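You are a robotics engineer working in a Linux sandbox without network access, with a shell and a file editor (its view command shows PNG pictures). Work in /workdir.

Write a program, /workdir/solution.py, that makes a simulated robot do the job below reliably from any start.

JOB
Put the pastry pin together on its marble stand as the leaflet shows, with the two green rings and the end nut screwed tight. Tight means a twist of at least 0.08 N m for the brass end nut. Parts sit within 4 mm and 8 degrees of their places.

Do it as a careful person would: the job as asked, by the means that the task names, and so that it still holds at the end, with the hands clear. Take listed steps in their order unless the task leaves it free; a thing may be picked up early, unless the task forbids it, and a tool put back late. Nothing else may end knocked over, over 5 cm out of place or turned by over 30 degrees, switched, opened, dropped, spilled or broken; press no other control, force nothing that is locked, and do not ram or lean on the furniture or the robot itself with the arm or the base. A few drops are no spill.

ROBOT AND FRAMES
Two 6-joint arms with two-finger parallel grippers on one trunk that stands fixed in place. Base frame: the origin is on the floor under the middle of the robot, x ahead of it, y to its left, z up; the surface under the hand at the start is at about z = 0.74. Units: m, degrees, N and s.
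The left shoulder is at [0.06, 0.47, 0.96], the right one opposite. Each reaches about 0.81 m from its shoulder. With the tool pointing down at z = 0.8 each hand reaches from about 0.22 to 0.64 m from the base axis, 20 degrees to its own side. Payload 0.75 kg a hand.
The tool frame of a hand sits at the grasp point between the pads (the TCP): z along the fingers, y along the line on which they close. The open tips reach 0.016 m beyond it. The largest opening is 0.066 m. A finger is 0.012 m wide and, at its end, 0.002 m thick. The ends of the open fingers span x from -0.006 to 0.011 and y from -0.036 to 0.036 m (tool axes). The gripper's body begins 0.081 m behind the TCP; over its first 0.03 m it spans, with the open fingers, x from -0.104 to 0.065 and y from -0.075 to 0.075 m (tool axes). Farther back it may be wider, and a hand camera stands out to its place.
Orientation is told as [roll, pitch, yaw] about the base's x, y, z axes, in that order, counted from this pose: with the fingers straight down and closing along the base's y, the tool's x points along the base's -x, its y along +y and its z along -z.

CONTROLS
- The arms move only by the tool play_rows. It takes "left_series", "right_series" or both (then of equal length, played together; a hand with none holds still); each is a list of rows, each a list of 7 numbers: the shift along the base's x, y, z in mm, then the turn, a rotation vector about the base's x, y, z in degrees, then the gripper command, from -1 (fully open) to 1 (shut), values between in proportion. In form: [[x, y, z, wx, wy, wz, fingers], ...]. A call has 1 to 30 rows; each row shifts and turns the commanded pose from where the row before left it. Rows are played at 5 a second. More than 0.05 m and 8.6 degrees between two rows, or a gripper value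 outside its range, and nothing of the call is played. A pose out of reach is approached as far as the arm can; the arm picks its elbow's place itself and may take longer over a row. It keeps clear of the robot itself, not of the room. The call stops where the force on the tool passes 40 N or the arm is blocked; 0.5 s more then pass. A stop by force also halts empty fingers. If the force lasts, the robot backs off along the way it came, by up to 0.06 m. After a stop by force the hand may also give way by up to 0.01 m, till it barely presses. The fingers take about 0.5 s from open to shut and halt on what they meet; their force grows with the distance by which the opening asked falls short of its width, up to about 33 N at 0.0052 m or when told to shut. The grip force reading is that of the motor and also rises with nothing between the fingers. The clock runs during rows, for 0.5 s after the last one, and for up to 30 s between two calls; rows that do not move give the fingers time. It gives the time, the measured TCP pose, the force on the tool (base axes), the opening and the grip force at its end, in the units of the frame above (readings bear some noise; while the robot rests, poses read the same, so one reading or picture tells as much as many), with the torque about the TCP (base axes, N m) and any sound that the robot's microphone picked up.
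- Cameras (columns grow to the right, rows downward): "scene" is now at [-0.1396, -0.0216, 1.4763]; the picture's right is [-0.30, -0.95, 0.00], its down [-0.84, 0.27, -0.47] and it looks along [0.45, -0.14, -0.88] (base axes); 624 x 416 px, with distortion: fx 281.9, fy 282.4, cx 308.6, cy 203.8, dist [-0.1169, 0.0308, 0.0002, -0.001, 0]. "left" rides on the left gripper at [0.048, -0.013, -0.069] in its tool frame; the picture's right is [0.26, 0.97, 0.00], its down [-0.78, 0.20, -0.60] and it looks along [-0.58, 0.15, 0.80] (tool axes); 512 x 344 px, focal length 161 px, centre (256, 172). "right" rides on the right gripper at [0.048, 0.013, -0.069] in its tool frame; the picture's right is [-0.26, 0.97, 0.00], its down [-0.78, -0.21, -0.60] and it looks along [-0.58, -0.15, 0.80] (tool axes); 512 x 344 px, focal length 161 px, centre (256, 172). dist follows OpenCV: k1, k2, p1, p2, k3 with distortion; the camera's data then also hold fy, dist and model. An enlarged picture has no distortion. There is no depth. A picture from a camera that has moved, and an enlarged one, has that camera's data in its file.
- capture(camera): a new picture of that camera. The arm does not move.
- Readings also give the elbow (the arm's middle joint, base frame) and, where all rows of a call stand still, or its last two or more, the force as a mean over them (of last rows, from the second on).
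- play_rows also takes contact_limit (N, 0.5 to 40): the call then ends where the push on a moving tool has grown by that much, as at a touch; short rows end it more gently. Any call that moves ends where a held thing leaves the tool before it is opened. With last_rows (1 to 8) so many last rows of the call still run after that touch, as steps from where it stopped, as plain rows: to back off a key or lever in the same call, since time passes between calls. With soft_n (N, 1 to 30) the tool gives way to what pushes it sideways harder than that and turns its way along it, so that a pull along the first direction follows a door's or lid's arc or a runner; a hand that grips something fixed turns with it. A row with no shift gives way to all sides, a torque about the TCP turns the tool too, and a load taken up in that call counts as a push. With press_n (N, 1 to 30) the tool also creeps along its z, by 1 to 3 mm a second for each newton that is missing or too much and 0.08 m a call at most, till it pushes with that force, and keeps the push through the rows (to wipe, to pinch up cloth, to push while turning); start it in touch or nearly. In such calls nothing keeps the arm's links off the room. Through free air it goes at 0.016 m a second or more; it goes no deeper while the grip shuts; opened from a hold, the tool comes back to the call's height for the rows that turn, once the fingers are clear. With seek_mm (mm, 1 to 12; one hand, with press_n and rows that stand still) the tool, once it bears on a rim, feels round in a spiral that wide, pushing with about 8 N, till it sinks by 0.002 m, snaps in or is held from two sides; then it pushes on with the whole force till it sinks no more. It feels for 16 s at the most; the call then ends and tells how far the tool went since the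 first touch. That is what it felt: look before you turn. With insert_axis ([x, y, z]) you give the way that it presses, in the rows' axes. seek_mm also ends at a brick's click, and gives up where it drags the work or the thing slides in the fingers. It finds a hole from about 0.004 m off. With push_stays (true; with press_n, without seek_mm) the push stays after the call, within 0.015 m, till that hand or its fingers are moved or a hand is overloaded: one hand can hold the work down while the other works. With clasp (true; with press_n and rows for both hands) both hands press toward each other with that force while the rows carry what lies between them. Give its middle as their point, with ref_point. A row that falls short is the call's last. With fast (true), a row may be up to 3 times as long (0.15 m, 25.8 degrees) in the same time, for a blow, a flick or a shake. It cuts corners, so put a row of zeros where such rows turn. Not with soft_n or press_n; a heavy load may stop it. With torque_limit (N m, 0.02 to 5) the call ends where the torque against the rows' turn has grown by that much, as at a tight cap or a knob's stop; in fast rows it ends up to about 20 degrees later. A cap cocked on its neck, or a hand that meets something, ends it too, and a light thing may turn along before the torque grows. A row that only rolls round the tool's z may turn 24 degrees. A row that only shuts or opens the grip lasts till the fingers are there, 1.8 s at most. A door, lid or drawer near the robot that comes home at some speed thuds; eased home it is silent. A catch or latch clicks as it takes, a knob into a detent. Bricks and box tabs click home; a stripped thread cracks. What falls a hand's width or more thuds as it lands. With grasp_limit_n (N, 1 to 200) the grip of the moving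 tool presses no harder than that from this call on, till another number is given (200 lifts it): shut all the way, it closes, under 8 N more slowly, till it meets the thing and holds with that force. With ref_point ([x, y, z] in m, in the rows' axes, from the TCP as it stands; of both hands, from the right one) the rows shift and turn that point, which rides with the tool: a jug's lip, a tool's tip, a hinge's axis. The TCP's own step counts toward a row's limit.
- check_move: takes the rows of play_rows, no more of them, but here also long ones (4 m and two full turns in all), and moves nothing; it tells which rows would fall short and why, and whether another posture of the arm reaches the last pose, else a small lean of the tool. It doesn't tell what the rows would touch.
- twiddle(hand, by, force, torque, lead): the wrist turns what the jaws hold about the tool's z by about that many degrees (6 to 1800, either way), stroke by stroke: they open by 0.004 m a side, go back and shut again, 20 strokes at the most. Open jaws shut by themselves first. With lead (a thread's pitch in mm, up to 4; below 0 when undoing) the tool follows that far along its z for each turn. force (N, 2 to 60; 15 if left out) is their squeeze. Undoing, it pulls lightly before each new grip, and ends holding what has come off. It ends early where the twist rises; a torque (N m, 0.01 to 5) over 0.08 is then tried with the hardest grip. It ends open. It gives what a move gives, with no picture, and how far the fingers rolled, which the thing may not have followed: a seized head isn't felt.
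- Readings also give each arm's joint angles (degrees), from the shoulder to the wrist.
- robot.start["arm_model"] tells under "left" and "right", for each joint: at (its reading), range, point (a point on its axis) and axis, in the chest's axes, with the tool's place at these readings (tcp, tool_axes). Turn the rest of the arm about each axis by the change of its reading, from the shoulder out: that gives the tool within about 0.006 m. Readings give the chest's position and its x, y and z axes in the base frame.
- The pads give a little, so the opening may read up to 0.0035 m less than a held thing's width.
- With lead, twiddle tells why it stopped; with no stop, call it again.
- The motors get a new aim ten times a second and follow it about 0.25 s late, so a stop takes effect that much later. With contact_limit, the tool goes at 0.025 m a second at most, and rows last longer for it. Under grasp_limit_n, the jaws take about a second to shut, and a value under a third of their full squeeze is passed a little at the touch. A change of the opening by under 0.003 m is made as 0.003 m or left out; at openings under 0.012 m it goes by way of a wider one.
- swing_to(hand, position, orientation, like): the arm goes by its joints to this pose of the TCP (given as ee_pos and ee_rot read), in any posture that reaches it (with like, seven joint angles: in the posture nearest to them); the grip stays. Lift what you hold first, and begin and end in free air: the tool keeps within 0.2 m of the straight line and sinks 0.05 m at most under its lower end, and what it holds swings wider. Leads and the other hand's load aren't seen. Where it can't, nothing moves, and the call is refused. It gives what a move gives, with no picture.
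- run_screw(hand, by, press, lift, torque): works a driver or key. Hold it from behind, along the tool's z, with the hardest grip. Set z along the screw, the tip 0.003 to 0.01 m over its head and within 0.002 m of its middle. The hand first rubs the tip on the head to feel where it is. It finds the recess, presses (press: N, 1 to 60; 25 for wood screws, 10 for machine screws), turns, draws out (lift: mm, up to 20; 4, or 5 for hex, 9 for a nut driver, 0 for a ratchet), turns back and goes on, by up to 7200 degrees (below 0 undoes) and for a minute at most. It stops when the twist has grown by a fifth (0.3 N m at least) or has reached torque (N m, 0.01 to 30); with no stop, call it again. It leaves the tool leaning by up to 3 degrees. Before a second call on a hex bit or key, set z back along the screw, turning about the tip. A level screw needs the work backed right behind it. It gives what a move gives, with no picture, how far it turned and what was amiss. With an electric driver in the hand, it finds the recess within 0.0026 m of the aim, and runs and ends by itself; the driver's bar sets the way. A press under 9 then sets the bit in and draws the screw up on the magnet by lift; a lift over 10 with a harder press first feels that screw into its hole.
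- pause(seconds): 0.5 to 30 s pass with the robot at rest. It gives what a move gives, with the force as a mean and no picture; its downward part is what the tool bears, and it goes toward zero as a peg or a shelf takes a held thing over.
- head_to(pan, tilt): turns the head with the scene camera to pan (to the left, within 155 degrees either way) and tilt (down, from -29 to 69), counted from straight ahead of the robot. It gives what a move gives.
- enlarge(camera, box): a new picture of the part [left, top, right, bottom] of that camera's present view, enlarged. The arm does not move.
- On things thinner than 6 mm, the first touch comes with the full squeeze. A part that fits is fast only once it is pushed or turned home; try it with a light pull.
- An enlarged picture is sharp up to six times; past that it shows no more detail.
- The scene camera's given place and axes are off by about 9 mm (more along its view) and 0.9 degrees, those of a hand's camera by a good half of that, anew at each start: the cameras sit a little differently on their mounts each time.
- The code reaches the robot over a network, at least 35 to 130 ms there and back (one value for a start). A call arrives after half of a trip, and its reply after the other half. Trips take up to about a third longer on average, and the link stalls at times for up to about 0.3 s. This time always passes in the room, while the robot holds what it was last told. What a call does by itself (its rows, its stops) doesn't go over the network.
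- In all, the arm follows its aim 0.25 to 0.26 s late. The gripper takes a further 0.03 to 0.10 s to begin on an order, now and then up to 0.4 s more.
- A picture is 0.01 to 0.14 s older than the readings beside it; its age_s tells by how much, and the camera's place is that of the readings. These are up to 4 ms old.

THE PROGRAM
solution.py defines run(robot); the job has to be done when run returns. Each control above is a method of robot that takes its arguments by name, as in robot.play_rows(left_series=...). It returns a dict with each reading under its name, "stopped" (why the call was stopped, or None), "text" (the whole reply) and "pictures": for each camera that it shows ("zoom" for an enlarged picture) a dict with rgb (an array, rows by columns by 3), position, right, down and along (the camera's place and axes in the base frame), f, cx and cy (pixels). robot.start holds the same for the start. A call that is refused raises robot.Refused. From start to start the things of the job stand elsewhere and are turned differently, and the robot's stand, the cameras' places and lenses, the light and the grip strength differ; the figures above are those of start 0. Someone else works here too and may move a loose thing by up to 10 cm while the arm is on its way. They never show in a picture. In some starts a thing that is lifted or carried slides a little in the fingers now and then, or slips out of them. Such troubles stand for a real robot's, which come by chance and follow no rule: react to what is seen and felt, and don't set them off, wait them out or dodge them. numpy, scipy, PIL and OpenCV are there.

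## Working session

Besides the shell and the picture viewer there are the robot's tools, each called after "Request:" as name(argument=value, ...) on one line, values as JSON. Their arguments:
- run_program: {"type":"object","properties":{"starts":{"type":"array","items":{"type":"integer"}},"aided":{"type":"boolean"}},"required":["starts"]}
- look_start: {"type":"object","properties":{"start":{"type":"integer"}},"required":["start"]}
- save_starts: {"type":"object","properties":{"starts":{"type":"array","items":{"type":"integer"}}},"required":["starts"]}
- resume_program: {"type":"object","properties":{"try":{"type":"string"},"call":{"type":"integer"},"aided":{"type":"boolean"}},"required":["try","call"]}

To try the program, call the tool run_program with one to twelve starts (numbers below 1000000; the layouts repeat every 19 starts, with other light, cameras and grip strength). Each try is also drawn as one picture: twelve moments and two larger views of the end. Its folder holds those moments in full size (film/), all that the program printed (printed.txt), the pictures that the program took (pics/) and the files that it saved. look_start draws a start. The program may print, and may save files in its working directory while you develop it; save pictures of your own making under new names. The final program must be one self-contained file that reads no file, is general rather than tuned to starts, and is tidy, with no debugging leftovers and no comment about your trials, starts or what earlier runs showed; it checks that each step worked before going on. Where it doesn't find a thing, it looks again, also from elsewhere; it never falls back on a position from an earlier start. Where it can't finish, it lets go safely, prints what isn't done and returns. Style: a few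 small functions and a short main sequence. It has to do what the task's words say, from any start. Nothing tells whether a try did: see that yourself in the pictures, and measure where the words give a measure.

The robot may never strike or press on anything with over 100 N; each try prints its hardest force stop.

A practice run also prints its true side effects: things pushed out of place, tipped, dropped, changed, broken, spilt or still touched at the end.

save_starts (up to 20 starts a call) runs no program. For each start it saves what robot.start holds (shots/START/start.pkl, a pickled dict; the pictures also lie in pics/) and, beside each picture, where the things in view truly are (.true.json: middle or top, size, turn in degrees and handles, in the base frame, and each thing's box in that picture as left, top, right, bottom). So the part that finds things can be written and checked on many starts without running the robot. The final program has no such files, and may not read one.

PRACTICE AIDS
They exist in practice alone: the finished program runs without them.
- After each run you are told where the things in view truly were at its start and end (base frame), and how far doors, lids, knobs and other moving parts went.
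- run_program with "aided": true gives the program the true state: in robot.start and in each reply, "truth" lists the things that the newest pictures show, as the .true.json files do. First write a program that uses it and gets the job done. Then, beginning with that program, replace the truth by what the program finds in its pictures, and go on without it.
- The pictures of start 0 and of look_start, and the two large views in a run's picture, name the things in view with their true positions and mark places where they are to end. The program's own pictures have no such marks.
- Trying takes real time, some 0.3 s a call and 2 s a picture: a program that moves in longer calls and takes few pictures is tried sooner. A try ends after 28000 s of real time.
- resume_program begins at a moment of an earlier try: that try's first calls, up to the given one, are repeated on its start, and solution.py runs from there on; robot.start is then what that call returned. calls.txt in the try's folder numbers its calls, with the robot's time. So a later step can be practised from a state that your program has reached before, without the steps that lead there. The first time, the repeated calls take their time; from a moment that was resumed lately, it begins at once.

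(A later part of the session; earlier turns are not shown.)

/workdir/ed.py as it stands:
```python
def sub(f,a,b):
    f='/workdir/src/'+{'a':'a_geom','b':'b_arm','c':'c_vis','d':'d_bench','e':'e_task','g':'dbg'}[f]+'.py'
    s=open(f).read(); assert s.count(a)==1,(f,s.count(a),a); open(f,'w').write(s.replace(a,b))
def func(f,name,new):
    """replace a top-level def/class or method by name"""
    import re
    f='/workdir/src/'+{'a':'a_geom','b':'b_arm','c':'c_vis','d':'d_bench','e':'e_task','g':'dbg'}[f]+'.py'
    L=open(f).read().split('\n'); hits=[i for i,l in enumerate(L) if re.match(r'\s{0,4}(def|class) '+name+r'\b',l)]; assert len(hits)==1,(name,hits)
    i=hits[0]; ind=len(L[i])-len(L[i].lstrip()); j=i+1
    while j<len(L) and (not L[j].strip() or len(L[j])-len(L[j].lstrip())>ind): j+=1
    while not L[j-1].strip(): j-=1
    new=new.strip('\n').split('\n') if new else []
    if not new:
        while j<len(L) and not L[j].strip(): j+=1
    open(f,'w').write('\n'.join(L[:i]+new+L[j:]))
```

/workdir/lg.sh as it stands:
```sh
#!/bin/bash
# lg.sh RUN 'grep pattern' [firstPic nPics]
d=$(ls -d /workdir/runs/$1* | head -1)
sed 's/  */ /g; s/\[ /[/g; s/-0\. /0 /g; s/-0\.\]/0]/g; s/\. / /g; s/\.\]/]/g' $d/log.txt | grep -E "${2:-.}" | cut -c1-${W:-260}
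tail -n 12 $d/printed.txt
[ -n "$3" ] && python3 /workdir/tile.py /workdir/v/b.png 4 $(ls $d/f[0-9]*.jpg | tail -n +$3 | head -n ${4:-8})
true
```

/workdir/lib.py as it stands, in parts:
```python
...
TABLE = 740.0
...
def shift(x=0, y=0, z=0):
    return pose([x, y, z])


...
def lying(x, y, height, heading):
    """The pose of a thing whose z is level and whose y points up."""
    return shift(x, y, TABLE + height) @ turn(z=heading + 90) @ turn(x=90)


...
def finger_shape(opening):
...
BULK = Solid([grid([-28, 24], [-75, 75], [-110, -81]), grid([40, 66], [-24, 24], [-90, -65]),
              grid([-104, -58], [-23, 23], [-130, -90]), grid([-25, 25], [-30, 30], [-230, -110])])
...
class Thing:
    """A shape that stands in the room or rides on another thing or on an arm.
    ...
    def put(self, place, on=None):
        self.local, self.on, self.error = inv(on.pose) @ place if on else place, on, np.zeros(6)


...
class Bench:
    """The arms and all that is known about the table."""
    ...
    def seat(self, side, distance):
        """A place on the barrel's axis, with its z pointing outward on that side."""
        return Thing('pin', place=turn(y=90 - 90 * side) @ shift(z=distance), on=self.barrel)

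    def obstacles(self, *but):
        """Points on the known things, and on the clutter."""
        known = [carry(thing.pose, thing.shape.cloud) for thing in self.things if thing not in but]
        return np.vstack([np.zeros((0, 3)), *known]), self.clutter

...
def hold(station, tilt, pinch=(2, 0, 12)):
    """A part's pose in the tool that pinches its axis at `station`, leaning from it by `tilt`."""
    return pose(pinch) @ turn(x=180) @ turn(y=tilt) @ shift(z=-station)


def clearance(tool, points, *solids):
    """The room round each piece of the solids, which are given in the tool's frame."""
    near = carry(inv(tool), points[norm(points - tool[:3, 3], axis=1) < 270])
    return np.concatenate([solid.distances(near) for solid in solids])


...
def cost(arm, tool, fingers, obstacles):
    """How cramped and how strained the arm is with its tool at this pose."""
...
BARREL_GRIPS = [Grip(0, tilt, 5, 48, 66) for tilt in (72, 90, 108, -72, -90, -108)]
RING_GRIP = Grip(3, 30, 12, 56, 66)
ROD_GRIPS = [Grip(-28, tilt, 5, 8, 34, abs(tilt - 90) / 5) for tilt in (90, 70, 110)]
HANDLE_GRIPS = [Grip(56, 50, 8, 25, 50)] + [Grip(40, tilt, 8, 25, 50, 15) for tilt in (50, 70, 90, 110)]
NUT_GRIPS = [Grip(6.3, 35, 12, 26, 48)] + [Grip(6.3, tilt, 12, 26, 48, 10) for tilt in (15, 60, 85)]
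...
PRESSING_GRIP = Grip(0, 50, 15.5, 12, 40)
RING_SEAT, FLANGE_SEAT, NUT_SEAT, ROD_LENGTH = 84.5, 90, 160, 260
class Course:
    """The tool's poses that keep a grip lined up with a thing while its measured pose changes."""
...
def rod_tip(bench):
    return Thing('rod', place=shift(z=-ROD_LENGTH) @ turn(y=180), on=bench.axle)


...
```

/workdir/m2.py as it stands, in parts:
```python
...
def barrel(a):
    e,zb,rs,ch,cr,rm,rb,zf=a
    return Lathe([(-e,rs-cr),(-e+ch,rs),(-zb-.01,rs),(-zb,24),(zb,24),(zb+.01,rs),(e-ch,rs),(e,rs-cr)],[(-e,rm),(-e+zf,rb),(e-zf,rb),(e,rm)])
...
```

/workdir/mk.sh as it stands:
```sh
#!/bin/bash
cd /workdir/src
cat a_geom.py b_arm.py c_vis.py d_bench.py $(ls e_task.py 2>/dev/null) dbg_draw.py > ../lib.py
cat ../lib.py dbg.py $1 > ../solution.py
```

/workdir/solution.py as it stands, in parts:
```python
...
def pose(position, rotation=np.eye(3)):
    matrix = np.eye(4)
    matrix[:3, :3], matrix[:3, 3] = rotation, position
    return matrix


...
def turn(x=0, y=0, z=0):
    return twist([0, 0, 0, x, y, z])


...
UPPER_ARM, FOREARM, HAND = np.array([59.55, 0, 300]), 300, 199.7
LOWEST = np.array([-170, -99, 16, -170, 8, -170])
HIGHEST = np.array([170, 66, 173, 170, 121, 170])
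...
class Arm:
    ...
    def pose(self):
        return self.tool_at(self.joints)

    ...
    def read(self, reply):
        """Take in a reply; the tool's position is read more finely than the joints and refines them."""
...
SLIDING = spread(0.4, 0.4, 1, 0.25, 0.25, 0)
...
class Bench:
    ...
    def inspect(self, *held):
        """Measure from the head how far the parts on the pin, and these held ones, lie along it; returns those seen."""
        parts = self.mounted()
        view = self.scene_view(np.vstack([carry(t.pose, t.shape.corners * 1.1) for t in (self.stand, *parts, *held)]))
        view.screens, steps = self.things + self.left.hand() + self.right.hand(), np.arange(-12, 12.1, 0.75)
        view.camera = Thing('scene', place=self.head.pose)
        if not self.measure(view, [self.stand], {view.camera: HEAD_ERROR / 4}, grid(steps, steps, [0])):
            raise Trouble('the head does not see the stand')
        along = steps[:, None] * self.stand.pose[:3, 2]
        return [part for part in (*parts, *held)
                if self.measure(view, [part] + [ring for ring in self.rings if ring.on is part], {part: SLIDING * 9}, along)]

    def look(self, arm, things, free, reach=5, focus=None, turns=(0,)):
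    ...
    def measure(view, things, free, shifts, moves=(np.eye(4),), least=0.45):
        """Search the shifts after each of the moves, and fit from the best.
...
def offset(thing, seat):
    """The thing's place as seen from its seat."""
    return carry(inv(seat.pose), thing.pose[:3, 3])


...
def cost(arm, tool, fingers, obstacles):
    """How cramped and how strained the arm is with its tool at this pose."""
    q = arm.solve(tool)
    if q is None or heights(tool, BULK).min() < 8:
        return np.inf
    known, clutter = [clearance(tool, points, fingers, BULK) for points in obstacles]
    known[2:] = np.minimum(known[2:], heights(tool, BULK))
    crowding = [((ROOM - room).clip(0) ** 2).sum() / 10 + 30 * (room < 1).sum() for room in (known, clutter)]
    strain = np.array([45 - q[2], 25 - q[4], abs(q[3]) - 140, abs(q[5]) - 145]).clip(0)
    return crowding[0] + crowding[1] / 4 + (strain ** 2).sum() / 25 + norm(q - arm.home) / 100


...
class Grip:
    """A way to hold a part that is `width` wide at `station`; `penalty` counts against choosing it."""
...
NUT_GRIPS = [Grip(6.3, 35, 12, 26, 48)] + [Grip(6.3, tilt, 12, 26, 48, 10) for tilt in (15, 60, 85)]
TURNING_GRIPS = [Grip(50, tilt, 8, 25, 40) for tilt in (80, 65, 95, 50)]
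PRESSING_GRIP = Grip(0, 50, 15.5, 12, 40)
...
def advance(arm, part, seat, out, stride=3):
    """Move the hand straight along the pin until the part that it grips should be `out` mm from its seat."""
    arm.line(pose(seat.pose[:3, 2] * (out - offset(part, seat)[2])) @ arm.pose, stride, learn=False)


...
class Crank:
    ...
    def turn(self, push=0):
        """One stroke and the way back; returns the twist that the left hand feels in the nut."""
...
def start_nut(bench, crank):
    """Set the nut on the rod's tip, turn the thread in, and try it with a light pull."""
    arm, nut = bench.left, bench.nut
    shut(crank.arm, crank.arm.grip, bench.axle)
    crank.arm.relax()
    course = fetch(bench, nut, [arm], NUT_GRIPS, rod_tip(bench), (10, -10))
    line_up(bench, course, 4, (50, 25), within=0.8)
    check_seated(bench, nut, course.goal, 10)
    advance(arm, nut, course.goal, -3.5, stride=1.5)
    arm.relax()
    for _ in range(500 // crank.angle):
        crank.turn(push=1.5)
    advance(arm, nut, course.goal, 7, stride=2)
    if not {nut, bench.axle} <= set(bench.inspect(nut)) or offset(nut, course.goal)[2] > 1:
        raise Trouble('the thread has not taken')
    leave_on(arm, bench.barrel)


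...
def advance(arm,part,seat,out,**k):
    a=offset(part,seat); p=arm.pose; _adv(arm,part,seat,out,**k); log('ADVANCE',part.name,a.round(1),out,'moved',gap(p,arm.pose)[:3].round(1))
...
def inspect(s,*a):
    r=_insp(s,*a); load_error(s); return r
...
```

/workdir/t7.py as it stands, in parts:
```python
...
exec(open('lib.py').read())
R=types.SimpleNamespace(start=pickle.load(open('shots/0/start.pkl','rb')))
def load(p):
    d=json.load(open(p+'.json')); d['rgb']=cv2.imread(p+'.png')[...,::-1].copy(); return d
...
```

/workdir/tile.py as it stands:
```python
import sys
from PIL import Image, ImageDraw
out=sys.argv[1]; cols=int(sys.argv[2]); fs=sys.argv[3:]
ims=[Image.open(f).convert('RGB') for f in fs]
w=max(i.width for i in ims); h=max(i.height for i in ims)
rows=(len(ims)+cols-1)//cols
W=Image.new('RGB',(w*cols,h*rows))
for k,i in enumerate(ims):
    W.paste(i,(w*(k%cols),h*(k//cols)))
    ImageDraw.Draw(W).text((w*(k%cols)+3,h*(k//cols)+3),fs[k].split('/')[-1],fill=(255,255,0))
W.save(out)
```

```bash
cd /workdir; cat > e_tmp.py <<'E'
from ed import *
sub('b',"LOWEST = np.array([-170, -99, 16, -170, 8, -170])","LOWEST = np.array([-170, -99, 16, -170, 12, -170])")
sub('d',"strain = np.array([45 - q[2], 25 - q[4], abs","strain = np.array([45 - q[2], 56 - 2 * q[4], abs")
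sub('e',"TURNING_GRIPS = [Grip(50, tilt, 8, 25, 40) for tilt in (80, 65, 95, 50)]","TURNING_GRIPS = [Grip(50, tilt, 8, 25, 40) for tilt in (95, 80, 65, 50)]")
sub('e','''    for _ in range(500 // crank.angle):
        crank.turn(push=1.5)
    advance(arm, nut, course.goal, 7, stride=2)
    if not {nut, bench.axle} <= set(bench.inspect(nut)) or offset(nut, course.goal)[2] > 1:
''','''    with suppress(Trouble):
        for _ in range(500 // crank.angle):
            crank.turn(push=1.5)
    advance(arm, nut, course.goal, 7, stride=2)
    bench.inspect(nut)
    if offset(nut, course.goal)[2] > 1:
''')
sub('d','''        along = steps[:, None] * self.stand.pose[:3, 2]
        return [part for part in (*parts, *held)
                if self.measure(view, [part] + [ring for ring in self.rings if ring.on is part], {part: SLIDING * 9}, along)]
''','''
        def seen(part, reach):
            along = np.arange(-reach, reach + 0.1, 0.75)[:, None] * self.stand.pose[:3, 2]
            return self.measure(view, [part] + [ring for ring in self.rings if ring.on is part], {part: SLIDING * reach}, along)

        return [part for part in (*parts, *held) if seen(part, 12) or part is self.barrel and seen(part, 45)]
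''')
E
python3 e_tmp.py; ./mk.sh x_0.py; python3 -c "import ast;ast.parse(open('solution.py').read())"
```

```text
(no output)
```

Request:
run_program(starts=[51,19,23,28,29,30], aided=true)

```text
start 51: the program ran to its end; ended at 118 s after 62 calls; force stops 0; side effects: none; picture: runs/048_start51/film.png
truly, at the start (base frame, m): marble pin stand middle [0.568, -0.005, 0.762], turned 99.0 degrees; pin barrel middle [0.466, 0.035, 0.781], turned -179.0 degrees; green gauge ring middle [0.542, 0.11, 0.744], turned 89.0 degrees; green gauge ring middle [0.486, -0.217, 0.744], turned -167.0 degrees; handled axle middle [0.399, -0.017, 0.766], turned 87.0 degrees; loose pin handle middle [0.452, 0.235, 0.775], turned -152.0 degrees; brass end nut middle [0.362, 0.23, 0.749], turned 49.0 degrees; tamarind ball middle [0.49, 0.367, 0.755], turned -97.0 degrees; notched rest middle [0.437, -0.016, 0.754], turned -89.0 degrees; orange gauge ring middle [0.575, 0.265, 0.744], turned -90.0 degrees; coconut tart middle [0.575, 0.367, 0.751], turned -90.0 degrees; coconut tart middle [0.49, 0.443, 0.751], turned -97.0 degrees; coconut drop middle [0.575, 0.443, 0.754], turned -90.0 degrees; orange gauge ring middle [0.575, -0.195, 0.744], turned -90.0 degrees; pink coconut square middle [0.66, 0.367, 0.754], turned -83.0 degrees; pink coconut square middle [0.66, 0.443, 0.754], turned -83.0 degrees
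truly, at the end (base frame, m): marble pin stand middle [0.584, -0.065, 0.762], turned 98.0 degrees; pin barrel middle [0.466, 0.035, 0.781], turned -179.0 degrees; green gauge ring middle [0.542, 0.11, 0.744], turned 89.0 degrees; green gauge ring middle [0.486, -0.217, 0.744], turned -167.0 degrees; handled axle middle [0.399, -0.017, 0.766], turned 87.0 degrees; loose pin handle middle [0.452, 0.235, 0.775], turned -152.0 degrees; brass end nut middle [0.362, 0.23, 0.749], turned 49.0 degrees; short divider middle [0.402, 0.625, 0.759], turned -90.0 degrees; coconut tart middle [0.49, 0.443, 0.751], turned -97.0 degrees; short divider middle [0.431, 0.625, 0.759], turned -90.0 degrees; tamarind ball middle [0.49, 0.367, 0.755], turned -97.0 degrees; short divider middle [0.46, 0.625, 0.759], turned -90.0 degrees; divider rack middle [0.46, 0.625, 0.747], turned -90.0 degrees; long divider middle [0.489, 0.625, 0.759], turned -90.0 degrees; long divider middle [0.518, 0.625, 0.759], turned -90.0 degrees; coconut drop middle [0.575, 0.443, 0.754], turned -90.0 degrees
While trying to find the parts: the left hand cannot see the stand.
While trying to find the parts: the stand is not found.
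While trying to find the parts: the stand is not found.
While trying to find the parts: the stand is not found.
While trying to find the parts: the stand is not found.
While trying to find the parts: the stand is not found.
While trying to find the parts: the stand is not found.
While trying to find the parts: the stand is not found.
While trying to find the parts: the stand is not found.
Not done: find the parts, and the steps after it.

start 19: the program ran to its end; ended at 1144 s after 546 calls; force stops 0; side effects: none; picture: runs/048_start19/film.png
truly, at the start (base frame, m): marble pin stand middle [0.475, -0.059, 0.762], turned -92.0 degrees; pin barrel middle [0.396, 0.02, 0.781], turned 179.0 degrees; green gauge ring middle [0.411, -0.173, 0.744], turned -97.0 degrees; green gauge ring middle [0.318, -0.255, 0.744], turned 119.0 degrees; handled axle middle [0.327, -0.029, 0.766], turned 85.0 degrees; loose pin handle middle [0.383, 0.217, 0.775], turned -93.0 degrees; brass end nut middle [0.322, 0.279, 0.749], turned 49.0 degrees; notched rest middle [0.365, -0.03, 0.754], turned -91.0 degrees; orange gauge ring middle [0.475, 0.215, 0.744], turned -90.0 degrees; orange gauge ring middle [0.475, -0.245, 0.744], turned -90.0 degrees; tamarind ball middle [0.39, 0.317, 0.755], turned -97.0 degrees; coconut tart middle [0.475, 0.317, 0.751], turned -90.0 degrees; pastry pin leaflet middle [0.654, 0.035, 0.873], turned -97.0 degrees; coconut tart middle [0.39, 0.393, 0.751], turned -97.0 degrees; pink coconut square middle [0.56, 0.317, 0.754], turned -83.0 degrees; coconut drop middle [0.475, 0.393, 0.754], turned -90.0 degrees
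truly, at the end (base frame, m): marble pin stand middle [0.478, -0.059, 0.762], turned -88.0 degrees; pin barrel middle [0.478, -0.059, 0.79], turned -169.0 degrees; green gauge ring middle [0.482, -0.144, 0.789], turned -178.0 degrees; green gauge ring middle [0.475, 0.025, 0.789], turned -178.0 degrees; handled axle middle [0.478, -0.054, 0.789], turned 2.0 degrees; loose pin handle middle [0.474, 0.067, 0.788], turned 2.0 degrees; brass end nut middle [0.472, 0.111, 0.789], turned 2.0 degrees; short divider middle [0.302, 0.575, 0.759], turned -90.0 degrees; short divider middle [0.331, 0.575, 0.759], turned -90.0 degrees; short divider middle [0.36, 0.575, 0.759], turned -90.0 degrees; long divider middle [0.389, 0.575, 0.759], turned -90.0 degrees; coconut tart middle [0.39, 0.393, 0.751], turned -97.0 degrees; divider rack middle [0.36, 0.575, 0.747], turned -90.0 degrees; long divider middle [0.418, 0.575, 0.759], turned -90.0 degrees; tamarind ball middle [0.39, 0.317, 0.755], turned -97.0 degrees; coconut drop middle [0.475, 0.393, 0.754], turned -90.0 degrees
While trying to fit the right ring: the green ring is not seen in line with its seat.
The pin is together; the nut took a twist of 0.18 N m.

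start 23: the program ran to its end; ended at 70 s after 52 calls; force stops 0; side effects: none; picture: runs/048_start23/film.png
truly, at the start (base frame, m): marble pin stand middle [0.528, -0.12, 0.762], turned -90.0 degrees; pin barrel middle [0.445, -0.04, 0.781], turned -179.0 degrees; green gauge ring middle [0.519, -0.259, 0.744], turned -95.0 degrees; green gauge ring middle [0.423, -0.333, 0.744], turned 150.0 degrees; handled axle middle [0.378, -0.091, 0.766], turned 87.0 degrees; loose pin handle middle [0.361, 0.119, 0.775], turned -73.0 degrees; brass end nut middle [0.384, 0.191, 0.749], turned 117.0 degrees; notched rest middle [0.416, -0.091, 0.754], turned -89.0 degrees; orange gauge ring middle [0.525, -0.345, 0.744], turned -90.0 degrees; tamarind ball middle [0.44, 0.217, 0.755], turned -97.0 degrees; orange gauge ring middle [0.525, 0.115, 0.744], turned -90.0 degrees; coconut tart middle [0.44, 0.293, 0.751], turned -97.0 degrees; coconut tart middle [0.525, 0.217, 0.751], turned -90.0 degrees; pastry pin leaflet middle [0.684, -0.068, 0.873], turned -91.0 degrees
truly, at the end (base frame, m): marble pin stand middle [0.528, -0.12, 0.762], turned -90.0 degrees; pin barrel middle [0.445, -0.04, 0.781], turned -179.0 degrees; green gauge ring middle [0.519, -0.259, 0.744], turned -95.0 degrees; green gauge ring middle [0.423, -0.333, 0.744], turned 150.0 degrees; handled axle middle [0.378, -0.091, 0.766], turned 87.0 degrees; loose pin handle middle [0.361, 0.119, 0.775], turned -73.0 degrees; brass end nut middle [0.384, 0.191, 0.749], turned 117.0 degrees; short divider middle [0.352, 0.475, 0.759], turned -90.0 degrees; short divider middle [0.381, 0.475, 0.759], turned -90.0 degrees; short divider middle [0.41, 0.475, 0.759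], turned -90.0 degrees; long divider middle [0.439, 0.475, 0.759], turned -90.0 degrees; divider rack middle [0.41, 0.475, 0.747], turned -90.0 degrees; long divider middle [0.468, 0.475, 0.759], turned -90.0 degrees; pink coconut square middle [0.44, 0.657, 0.754], turned -97.0 degrees; coconut tart middle [0.44, 0.293, 0.751], turned -97.0 degrees; orange gauge ring middle [0.525, -0.345, 0.744], turned -90.0 degrees
While trying to find the parts: the left hand cannot see the stand.
While trying to find the parts: the left hand cannot see the stand.
While trying to find the parts: the left hand cannot see the stand.
While trying to find the parts: the left hand cannot see the stand.
While trying to find the parts: the left hand cannot see the stand.
While trying to find the parts: the left hand cannot see the stand.
While trying to find the parts: the left hand cannot see the stand.
While trying to find the parts: the left hand cannot see the stand.
While trying to find the parts: the left hand cannot see the stand.
Not done: find the parts, and the steps after it.

start 28: the program ran to its end; ended at 1064 s after 520 calls; force stops 0; side effects: none; picture: runs/048_start28/film.png
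truly, at the start (base frame, m): marble pin stand middle [0.516, -0.008, 0.762], turned -85.0 degrees; pin barrel middle [0.417, 0.009, 0.781], turned -175.0 degrees; green gauge ring middle [0.499, -0.126, 0.744], turned -97.0 degrees; green gauge ring middle [0.393, -0.278, 0.744], turned 77.0 degrees; handled axle middle [0.354, -0.047, 0.766], turned 91.0 degrees; loose pin handle middle [0.364, 0.245, 0.775], turned -80.0 degrees; brass end nut middle [0.551, 0.133, 0.749], turned 3.0 degrees; notched rest middle [0.391, -0.043, 0.754], turned -85.0 degrees; orange gauge ring middle [0.525, 0.215, 0.744], turned -90.0 degrees; tamarind ball middle [0.44, 0.317, 0.755], turned -97.0 degrees; coconut tart middle [0.525, 0.317, 0.751], turned -90.0 degrees; coconut tart middle [0.44, 0.393, 0.751], turned -97.0 degrees; pastry pin leaflet middle [0.699, -0.006, 0.873], turned -92.0 degrees; pink coconut square middle [0.61, 0.317, 0.754], turned -83.0 degrees; coconut drop middle [0.525, 0.393, 0.754], turned -90.0 degrees; orange gauge ring middle [0.525, -0.245, 0.744], turned -90.0 degrees
truly, at the end (base frame, m): marble pin stand middle [0.514, -0.008, 0.762], turned -86.0 degrees; pin barrel middle [0.514, -0.009, 0.79], turned -176.0 degrees; green gauge ring middle [0.52, -0.094, 0.789], turned 4.0 degrees; green gauge ring middle [0.509, 0.075, 0.789], turned 4.0 degrees; handled axle middle [0.514, -0.004, 0.789], turned -176.0 degrees; loose pin handle middle [0.506, 0.116, 0.788], turned 4.0 degrees; brass end nut middle [0.503, 0.16, 0.789], turned 4.0 degrees; short divider middle [0.352, 0.575, 0.759], turned -90.0 degrees; short divider middle [0.381, 0.575, 0.759], turned -90.0 degrees; short divider middle [0.41, 0.575, 0.759], turned -90.0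 degrees; coconut tart middle [0.44, 0.393, 0.751], turned -97.0 degrees; long divider middle [0.439, 0.575, 0.759], turned -90.0 degrees; divider rack middle [0.41, 0.575, 0.747], turned -90.0 degrees; long divider middle [0.468, 0.575, 0.759], turned -90.0 degrees; tamarind ball middle [0.44, 0.317, 0.755], turned -97.0 degrees; coconut drop middle [0.525, 0.393, 0.754], turned -90.0 degrees
The pin is together; the nut took a twist of 0.19 N m.

start 29: the program ran to its end; ended at 1173 s after 560 calls; force stops 0; side effects: none; picture: runs/048_start29/film.png
truly, at the start (base frame, m): marble pin stand middle [0.478, 0.08, 0.762], turned -90.0 degrees; pin barrel middle [0.379, 0.14, 0.781], turned -177.0 degrees; green gauge ring middle [0.519, -0.072, 0.744], turned 97.0 degrees; green gauge ring middle [0.36, -0.176, 0.744], turned 152.0 degrees; handled axle middle [0.314, 0.087, 0.766], turned 89.0 degrees; loose pin handle middle [0.396, 0.306, 0.775], turned -25.0 degrees; brass end nut middle [0.502, 0.253, 0.749], turned -170.0 degrees; orange gauge ring middle [0.475, -0.145, 0.744], turned -90.0 degrees; notched rest middle [0.352, 0.089, 0.754], turned -87.0 degrees; orange gauge ring middle [0.475, 0.315, 0.744], turned -90.0 degrees; tamarind ball middle [0.39, 0.417, 0.755], turned -97.0 degrees; pastry pin leaflet middle [0.673, 0.09, 0.873], turned -88.0 degrees; coconut tart middle [0.475, 0.417, 0.751], turned -90.0 degrees
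truly, at the end (base frame, m): marble pin stand middle [0.479, 0.08, 0.762], turned -89.0 degrees; pin barrel middle [0.479, 0.079, 0.79], turned -114.0 degrees; green gauge ring middle [0.477, 0.164, 0.789], turned -179.0 degrees; green gauge ring middle [0.48, -0.006, 0.789], turned 1.0 degrees; handled axle middle [0.479, 0.083, 0.789], turned -179.0 degrees; loose pin handle middle [0.476, 0.204, 0.788], turned 1.0 degrees; brass end nut middle [0.475, 0.248, 0.789], turned -179.0 degrees; coconut tart middle [0.39, 0.493, 0.751], turned -97.0 degrees; tamarind ball middle [0.39, 0.417, 0.755], turned -97.0 degrees; coconut drop middle [0.475, 0.493, 0.754], turned -90.0 degrees; coconut tart middle [0.475, 0.417, 0.751], turned -90.0 degrees; short divider middle [0.302, 0.675, 0.759], turned -90.0 degrees; short divider middle [0.331, 0.675, 0.759], turned -90.0 degrees; short divider middle [0.36, 0.675, 0.759], turned -90.0 degrees; long divider middle [0.389, 0.675, 0.759], turned -90.0 degrees; divider rack middle [0.36, 0.675, 0.747], turned -90.0 degrees
While trying to fit the right ring: the green ring is not seen in line with its seat.
The pin is together; the nut took a twist of 0.14 N m.

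start 30: the program ran to its end; ended at 1090 s after 512 calls; force stops 0; side effects: none; picture: runs/048_start30/film.png
truly, at the start (base frame, m): marble pin stand middle [0.473, -0.015, 0.762], turned -91.0 degrees; pin barrel middle [0.388, 0.011, 0.781], turned 180.0 degrees; green gauge ring middle [0.492, -0.163, 0.744], turned -72.0 degrees; green gauge ring middle [0.307, -0.31, 0.744], turned -132.0 degrees; handled axle middle [0.319, -0.038, 0.766], turned 85.0 degrees; loose pin handle middle [0.4, 0.18, 0.775], turned -62.0 degrees; brass end nut middle [0.486, 0.127, 0.749], turned -176.0 degrees; notched rest middle [0.357, -0.039, 0.754], turned -91.0 degrees; orange gauge ring middle [0.475, 0.215, 0.744], turned -90.0 degrees; tamarind ball middle [0.39, 0.317, 0.755], turned -97.0 degrees; coconut tart middle [0.475, 0.317, 0.751], turned -90.0 degrees; coconut tart middle [0.39, 0.393, 0.751], turned -97.0 degrees; orange gauge ring middle [0.475, -0.245, 0.744], turned -90.0 degrees; pink coconut square middle [0.56, 0.317, 0.754], turned -83.0 degrees; pastry pin leaflet middle [0.673, 0.01, 0.873], turned -86.0 degrees; coconut drop middle [0.475, 0.393, 0.754], turned -90.0 degrees
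truly, at the end (base frame, m): marble pin stand middle [0.473, -0.015, 0.762], turned -91.0 degrees; pin barrel middle [0.473, -0.016, 0.79], turned -10.0 degrees; green gauge ring middle [0.47, -0.1, 0.789], turned 179.0 degrees; green gauge ring middle [0.474, 0.069, 0.789], turned -1.0 degrees; handled axle middle [0.473, -0.011, 0.789], turned -1.0 degrees; loose pin handle middle [0.475, 0.11, 0.788], turned -1.0 degrees; brass end nut middle [0.477, 0.154, 0.789], turned 179.0 degrees; short divider middle [0.302, 0.575, 0.759], turned -90.0 degrees; short divider middle [0.331, 0.575, 0.759], turned -90.0 degrees; short divider middle [0.36, 0.575, 0.759], turned -90.0 degrees; coconut tart middle [0.39, 0.393, 0.751], turned -97.0 degrees; long divider middle [0.389, 0.575, 0.759], turned -90.0 degrees; divider rack middle [0.36, 0.575, 0.747], turned -90.0 degrees; long divider middle [0.418, 0.575, 0.759], turned -90.0 degrees; tamarind ball middle [0.39, 0.317, 0.755], turned -97.0 degrees; coconut drop middle [0.475, 0.393, 0.754], turned -90.0 degrees
While trying to fit the left ring: the green ring is not where it was.
The pin is together; the nut took a twist of 0.15 N m.
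```

```bash
cd /workdir; W=170 ./lg.sh 048_start51 . | head -60; W=170 ./lg.sh 048_start23 . | sed -n 1,30p
```

```text
[5] f001 left 0.45 left[-15.1 -6.3 15.1 0 0 0 ]
[5] f001 left 0.74 left[2.8 1.3 -3.8 0 0 0 ]
[5] f001 left 0.73 left[0 0 -0.1 0 0 0 ]
[5] f001 left 0.89 left[0 0.1 0 0.5 -0.2 -0.2]
[8] f002 right 0.82 right[-3.7 0.4 0.5 0 0 0 ]
[8] f002 right 0.82 right[0 0 0 0 0 0]
[8] f002 right 0.82 right[0 0 0 0 0 0]
[8] f002 right 0.9 right[-0.1 0 -0.6 -0.4 0.1 0.3]
[10] search scene stand True [565.44 -15.89 746.71] [-0.16 0.99 0 ]
[10] search scene barrel True [461.89 24.31 781.02] [-0.03 1 0 ]
[10] search scene axle True [398.99 -122.99 766.02] [0.03 -1 0 ]
[10] f003 scene 0.84 scene[2.9 0.1 1.6 0 -0.2 0.4] stand[-0.4 0.7 0 0 0 -0.4] barrel[0.2 0.7 0 0 0 -0.5] axle[-0.9 1.5 0 0 0 -0.4]
[10] search scene leaflet True [650.03 -45.77 739.94] [0.06 1 0 ]
[12] f004 scene 0.83 stand[0 0 0 0 0 -0.1]
[12] f004 scene 0.86 barrel[0 0 0 0 0 0]
[12] f004 scene 0.87 axle[0 0 0 0 0 0]
[12] search scene loose handle True [447.76 224.23 739.99] [0 0 1]
[12] search scene end nut True [357.93 219.58 740 ] [0 0 1]
[12] search scene green ring True [484.1 -227.8 744.49] [0 0 1]
[12] search scene green ring True [538.22 99.64 744.48] [0 0 1]
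[14] f005 left 0.42 left[-8.4 29.3 -4.3 1.4 1.6 -1.8] barrel[-0.5 0 0.2 0 0 0 ]
[16] f006 left 0.44 left[-14.1 28.2 -6.4 1 1.7 0.8] barrel[-0.6 0 0.1 0 0 0 ]
[18] f007 left 0.42 left[-5.9 30.7 -5.8 3.6 5.7 1.6] barrel[0.2 0 -0.2 0 0 0 ]
[20] f008 left 0.4 left[-13.2 35 -8.5 2.1 0.8 2.3] barrel[0.7 0 0.1 0 0 0 ]
[22] f009 left 0.46 left[-10.8 37.9 -8.7 3.7 1.8 3.4] barrel[0 0 0 0 0 0]
[24] f010 left 0.38 left[1.9 10 5.4 -1.4 1.2 0.5] barrel[1.5 -1.8 -1 0.1 0 0.3]
[27] f011 left 0.72 left[-8 13.6 0.4 -2.5 1 -0.7] barrel[0.9 -0.1 0.8 0 0 0.1]
[27] TROUBLE the left hand cannot see the stand @ calibrate_joints < get_ready < run < run < <module> < _run_code
[31] f012 scene 0.25 stand[1.2 1 0 0 0 0 ]
[31] search scene stand False [565.08 -15.27 740 ] [-0.15 0.99 0 ]
[31] TROUBLE the stand is not found @ find < refresh < get_ready < run < run < <module>
[35] f013 scene 0.24 stand[-1.4 2.4 0 0 0 -0.5]
[35] search scene stand False [565.08 -15.27 740 ] [-0.15 0.99 0 ]
[35] TROUBLE the stand is not found @ find < refresh < get_ready < run < run < <module>
[39] f014 scene 0.22 stand[1.4 1.2 0 0 0 -1 ]
[39] search scene stand False [565.08 -15.27 740 ] [-0.15 0.99 0 ]
[39] TROUBLE the stand is not found @ find < refresh < get_ready < run < run < <module>
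[43] f015 scene 0.26 stand[6.5 2.7 0 0 0 0.7]
[43] search scene stand False [565.08 -15.27 740 ] [-0.15 0.99 0 ]
[43] TROUBLE the stand is not found @ find < refresh < get_ready < run < run < <module>
[47] f016 scene 0.22 stand[-1.2 1.7 0 0 0 -0.4]
[47] search scene stand False [565.08 -15.27 740 ] [-0.15 0.99 0 ]
[47] TROUBLE the stand is not found @ find < refresh < get_ready < run < run < <module>
[51] f017 scene 0.21 stand[2.1 2.6 0 0 0 0.6]
[51] search scene stand False [565.08 -15.27 740 ] [-0.15 0.99 0 ]
[51] TROUBLE the stand is not found @ find < refresh < get_ready < run < run < <module>
[55] f018 scene 0.26 stand[6.5 2.9 0 0 0 0.8]
[55] search scene stand False [565.08 -15.27 740 ] [-0.15 0.99 0 ]
[55] TROUBLE the stand is not found @ find < refresh < get_ready < run < run < <module>
[59] f019 scene 0.25 stand[-6.5 1.2 0 0 0 -0.6]
[59] search scene stand False [565.08 -15.27 740 ] [-0.15 0.99 0 ]
[59] TROUBLE the stand is not found @ find < refresh < get_ready < run < run < <module>
While trying to find the parts: the left hand cannot see the stand.
While trying to find the parts: the stand is not found.
While trying to find the parts: the stand is not found.
While trying to find the parts: the stand is not found.
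While trying to find the parts: the stand is not found.
While trying to find the parts: the stand is not found.
While trying to find the parts: the stand is not found.
While trying to find the parts: the stand is not found.
[5] f001 left 0.82 left[2.4 0.1 1.4 0 0 0 ]
[5] f001 left 0.82 left[0 0 0 0 0 0]
[5] f001 left 0.82 left[0 0 0 0 0 0]
[5] f001 left 0.85 left[-0.2 0.1 -0.3 0.3 0.1 -0.1]
[8] f002 right 0.83 right[1.2 4.4 -7.7 0 0 0 ]
[8] f002 right 0.83 right[0 0 -0.1 0 0 0 ]
[8] f002 right 0.83 right[0 0 0 0 0 0]
[8] f002 right 0.85 right[0 -0.2 -0.2 -0.2 0 0.1]
[10] search scene stand True [531.31 -102.63 718.79] [-0.02 1 0 ]
[10] search scene barrel True [447.51 -25.13 781 ] [-0.04 1 0 ]
[10] search scene axle True [386.61 -172.81 766.06] [0.05 -1 0 ]
[10] f003 scene 0.87 scene[0.2 5.8 0.1 0.4 0 0.1] stand[1.9 -0.1 0 0 0 -0.1] barrel[1.4 0 0 0 0 -0.1] axle[0.8 0.3 0 0 0 -0.1]
[10] search scene leaflet True [592.38 -47.99 740.22] [0 1 0]
[12] f004 scene 0.84 stand[0 -0.1 0 0 0 -0.1]
[12] f004 scene 0.87 barrel[0.1 0 0 0 0 0 ]
[12] f004 scene 0.83 axle[0 0 0 0 0 0]
[12] search scene loose handle True [362.57 132.48 739.99] [0 0 1]
[12] search scene end nut True [383.99 203.94 740 ] [0 0 1]
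[12] search scene green ring True [527.08 -242.07 744.49] [0 0 1]
[12] search scene green ring True [433.53 -317.57 744.49] [0 0 1]
[15] f005 left 0.83 left[0.3 16.7 -10.9 3.2 -0.2 -0.6] barrel[1.4 0.1 0.9 0 0 0 ]
[15] TROUBLE the left hand cannot see the stand @ calibrate_joints < get_ready < run < run < <module> < _run_code
[19] f006 scene 0.82 stand[-0.6 1.1 0 0 0 0.1]
[19] f006 scene 0.9 barrel[-2.4 1.1 0 0 0 0 ]
[19] f006 scene 0.86 axle[-0.5 1.2 0 0 0 0 ]
[19] f006 scene 0.77 handle[-0.2 0.9 0 0 0.1 0 ]
[19] f006 scene 0.9 nd nut[-0.1 1.1 0 0 0 0 ]
[19] f006 scene 0.88 n ring[-0.8 1.2 0 0 0.1 0 ]
[19] f006 scene 0.84 n ring[-0.6 1.6 0 0 0 0 ]
[21] f007 left 0.75 left[-0.6 2.6 -0.2 0.4 -0.1 0 ] barrel[0.5 0.7 -0.9 0.1 0 0.1]
```

```bash
cd /workdir; d=runs/048_start51; python3 tile.py v/b.png 2 $d/f003.jpg $d/f012.jpg $d/f005.jpg $d/f011.jpg; ls $d/pics | sed -n 1,60p | tr '\n' ' '
```

```text
000_left.json 000_left.png 000_right.json 000_right.png 000_scene.json 000_scene.png 002_scene.json 002_scene.png 005_left.json 005_left.png 009_right.json 009_right.png 010_zoom.json 010_zoom.png 011_zoom.json 011_zoom.png 012_zoom.json 012_zoom.png 014_zoom.json 014_zoom.png 017_zoom.json 017_zoom.png 019_zoom.json 019_zoom.png 022_zoom.json 022_zoom.png 024_zoom.json 024_zoom.png 026_zoom.json 026_zoom.png 030_zoom.json 030_zoom.png 034_zoom.json 034_zoom.png 036_scene.json 036_scene.png 037_zoom.json 037_zoom.png 038_zoom.json 038_zoom.png 041_scene.json 041_scene.png 042_zoom.json 042_zoom.png 043_zoom.json 043_zoom.png 046_scene.json 046_scene.png 047_zoom.json 047_zoom.png 048_zoom.json 048_zoom.png 051_scene.json 051_scene.png 052_zoom.json 052_zoom.png 053_zoom.json 053_zoom.png 056_scene.json 056_scene.png 
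```

View /workdir/v/b.png

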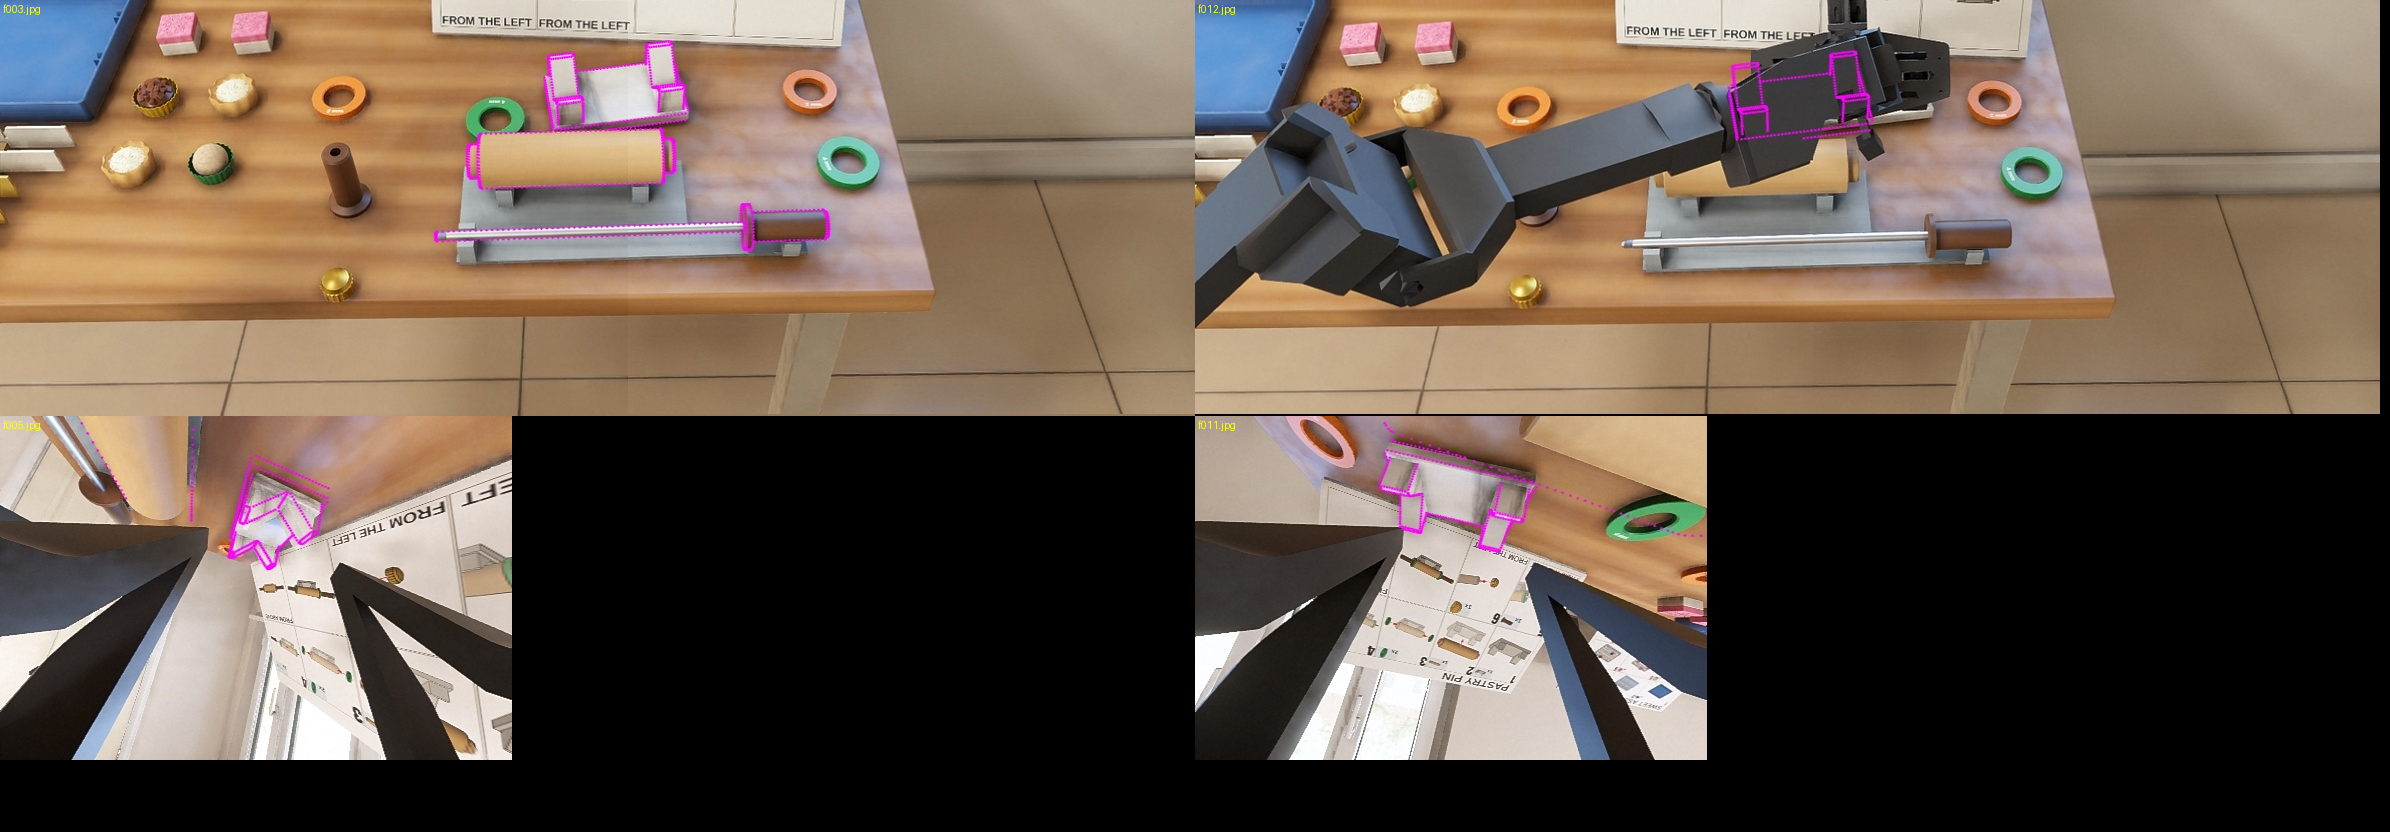

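```bash
cd /workdir; cat > t10.py <<'E'
import sys,pickle,types,json,time,os
exec(open('lib.py').read())
R=types.SimpleNamespace(start=pickle.load(open(f'shots/0/start.pkl','rb')))
for x,y,h in ((470,-20,90),(528,-120,90),(570,0,99),(584,-65,98),(560,-170,90),(500,-200,90),(610,0,90),(520,170,90),(590,120,90),(400,0,90)):
    b=Bench(R); b.stand.put(lying(x,y,0,h)); b.leaflet.put(lying(max(x+70,600),y,0,90)); b.barrel.put(b.cradle.pose,b.stand); b.things=[b.stand,b.barrel,b.leaflet]
    o=[]
    for arm in b.arms:
        centre=shift(x,y,TABLE+25); obstacles,fingers=b.obstacles(),finger_shape(66); n=[]
        for dist in (115,160,210):
            tools=[centre@turn(z=spin)@inv(hold(0,tilt,(10,0,dist))) for tilt in (-60,-45,-25,20,35,50) for spin in range(0,360,15)]
            n.append(len([t for t in tools if cost(arm,t,fingers,obstacles)<12 and clearance(t,np.vstack(obstacles),fingers,BULK).min()>38]))
        o.append(n)
    c=lambda cs: round(min(k.cost for k in cs))  if min(k.cost for k in cs)<1e9 else 'X'
    r={'lay':c([Course(b,a,b.cradle,g,(0,),b.barrel) for a in b.arms for g in BARREL_GRIPS])}
    for a in b.arms:
        r['ring'+a.name[0]]=c([Course(b,a,b.seat(a.side,RING_SEAT),RING_GRIP,(0,20))])
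        top=Thing('barrel',place=shift(y=29)@turn(y=90-90*a.side)@shift(z=42),on=b.cradle)
        r['press'+a.name[0]]=c([Course(b,a,top,PRESSING_GRIP)])
    r['rod']=c([Course(b,b.right,b.seat(-1,90),g,(265,46)) for g in ROD_GRIPS])
    b.axle.put(b.seat(-1,90).pose,b.barrel)
    r['knob']=c([Course(b,b.right,b.axle,g) for g in HANDLE_GRIPS])
    r['handle']=c([Course(b,b.left,rod_tip(b),g,(8,-80)) for g in HANDLE_GRIPS])
    r['nut']=c([Course(b,b.left,rod_tip(b),g,(10,-10)) for g in NUT_GRIPS])
    print(x,y,h,o,*[f'{k}:{v}' for k,v in r.items()])
E
python3 t10.py
```

```text
470 -20 90 [[18, 43, 44], [20, 49, 49]] lay:1 ringl:1 pressl:1 ringr:1 pressr:1 rod:1 knob:1 handle:1 nut:1
528 -120 90 [[3, 16, 18], [21, 49, 50]] lay:1 ringl:2 pressl:2 ringr:2 pressr:1 rod:1 knob:1 handle:1 nut:2
570 0 99 [[9, 30, 32], [12, 30, 32]] lay:1 ringl:2 pressl:1 ringr:2 pressr:2 rod:1 knob:2 handle:1 nut:1
584 -65 98 [[4, 19, 22], [18, 36, 36]] lay:1 ringl:2 pressl:1 ringr:2 pressr:1 rod:1 knob:2 handle:1 nut:1
560 -170 90 [[0, 8, 12], [20, 55, 58]] lay:1 ringl:X pressl:X ringr:2 pressr:1 rod:1 knob:1 handle:2 nut:2
500 -200 90 [[0, 11, 14], [19, 67, 66]] lay:1 ringl:4 pressl:X ringr:1 pressr:1 rod:1 knob:1 handle:1 nut:2
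610 0 90 [[8, 23, 24], [8, 24, 24]] lay:4 ringl:2 pressl:2 ringr:2 pressr:2 rod:2 knob:2 handle:2 nut:2
520 170 90 [[21, 61, 60], [0, 11, 15]] lay:1 ringl:2 pressl:1 ringr:2 pressr:9 rod:13 knob:1 handle:1 nut:1
590 120 90 [[20, 44, 44], [0, 10, 15]] lay:1 ringl:2 pressl:1 ringr:X pressr:38 rod:42 knob:2 handle:1 nut:2
400 0 90 [[16, 48, 52], [16, 49, 52]] lay:1 ringl:1 pressl:1 ringr:1 pressr:1 rod:1 knob:1 handle:1 nut:1
```

```bash
cd /workdir; for s in 19 29 30; do W=200 ./lg.sh 048_start$s 'TROUBLE|SEATED green|SOUND|search scene green|ERR  green|DRAG' | grep -B3 -A3 TROUBLE | head -12; done
```

```text
[114] SEATED green ring [-0.4 0.1 1.4]
[158] SEATED green ring [-0.1 -0.4 9.7]
[163] DRAG right [0.3 9.7 0.1] [7.1 6.7 -1.4]
[164] TROUBLE the green ring is not seen in line with its seat @ distance_left < distance_left < check_seated < fit_ring < run < run
[164] SEATED green ring [3.9 -2.7 9.9]
[223] SEATED green ring [0 0.6 -0.7]
[283] DRAG right [-1.7 50 -0.1] [-1.8 52 0.1]
[12] search scene green ring True [516.78 -62.55 744.49] [0 0 1]
[12] search scene green ring True [358.21 -166.61 744.49] [0 0 1]
[161] SEATED green ring [0.5 0.2 0 ]
[202] TROUBLE the green ring is not seen in line with its seat @ distance_left < distance_left < fit_ring < run < run < <module>
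[202] SEATED green ring [0.9 -0.9 3.8]
[234] SEATED green ring [1.1 -0.3 3 ]
[238] DRAG right [0 3 0] [0.8 2.6 -0.3]
[12] search scene green ring True [473.65 -159.56 744.49] [0 0 1]
[12] search scene green ring True [288.36 -304.57 744.49] [0 0 1]
[123] TROUBLE the green ring is not where it was @ grasp < pick < fit_ring < run < run < <module>
[131] search scene green ring True [342.14 -252.39 744.49] [0 0 1]
[178] SEATED green ring [-0.8 -0.2 0.1]
[221] SEATED green ring [0.5 0 0.1]
```

```bash
cd /workdir; W=230 ./lg.sh 048_start19 '^\[1(3[0-9]|4[0-9]|5[0-9]|6[0-9])\]' | grep -v "scene 0.[89]" | cut -c1-210| head -50
```

```text
[132] f031 right 0.86 right[0 0.3 0.7 0 0 0 ] n ring[0.6 0 -0.1 0 0 0 ]
[133] settle right [0.8 -0.9 0.9]0.4
[134] f032 right 0.83 right[0 0 0.1 0 0 0 ] n ring[0 -0.1 0 0 0 0 ]
[135] settle right [0.2 -0.3 -0.8]0.1
[136] fingers right 0 -> 54.7 33.3
[137] COURSE right pin cost 8.6 spin 270 pen 0
[140] COURSE left barrel cost 1.4 spin 270 pen 0
[142] f033 left 0.93 left[0 -0.2 0.2 0 -0.1 0 ] stand[0 0.4 0 0 0 -0.2] barrel[-0.4 0 0.1 0.1 0 0 ] n ring[0.3 -0.2 0.8 0 0 0 ]
[146] settle left [-1.5 -1.9 1.2]0.4 [-0.9 -1.5 1.1]0.2 [-1.2 -1.3 0 ]0.0
[147] PRESS left [-1.2 -0.6 -5.1]0.4 [-2.8, 3.3, 6.5]
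[149] f034 right 0.86 n ring[0.1 -0.2 0.2 0 -0.4 0 ]
[149] f034 right 0.8 right[-0.1 0.3 0 0.1 0 0 ] stand[0.1 -0.4 0 0 0 0 ] barrel[0 -0.2 -0.5 0 0 0 ] n ring[0.1 -0.3 -0.1 0 0 0 ]
[152] settle right [-0.3 -0.1 1.1]0.4 [0.8 -0.6 0.5]0.4 [0.1 -0.9 -0.1]0.3
[153] f035 right 0.82 n ring[0 0 0.1 0 -0.3 0 ]
[153] f035 right 0.76 right[0 0 0.2 0 0 0 ] stand[-0.1 0 0 0 0 0.1] barrel[0 -0.1 0.3 -0.1 0 0 ] n ring[0 0 0 0 0 0]
[156] settle right [1 0.4 1.2]0.4 [0.8 0.3 1 ]0.4 [-0.8 0.2 0.5]0.2
[158] f036 scene 0.77 barrel[-0.2 -0.4 -0.5 -0.5 0.4 0 ]
[158] f036 scene 0.45 n ring[2.8 0.1 -4.9 0 0 0 ]
[158] ERR green ring [0.6 0 3.8] tilt 103 90.2
[158] SEATED green ring [-0.1 -0.4 9.7]
[163] DRAG right [0.3 9.7 0.1] [7.1 6.7 -1.4]
[164] f037 scene 0.54 scene[-1.5 0.8 0.1 0.1 0.2 -0.1]
[164] f037 scene 0.59 barrel[0.8 -1.6 6.8 1.5 2.3 0 ]
[164] f037 scene 0.36 n ring[1.3 1 -0.4 0 0 0 ]
[164] ERR green ring [6.2 0.5 4 ] tilt 105 89.7
[164] TROUBLE the green ring is not seen in line with its seat @ distance_left < distance_left < check_seated < fit_ring < run < run
[164] SEATED green ring [3.9 -2.7 9.9]
While trying to fit the right ring: the green ring is not seen in line with its seat.
The pin is together; the nut took a twist of 0.18 N m.
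```

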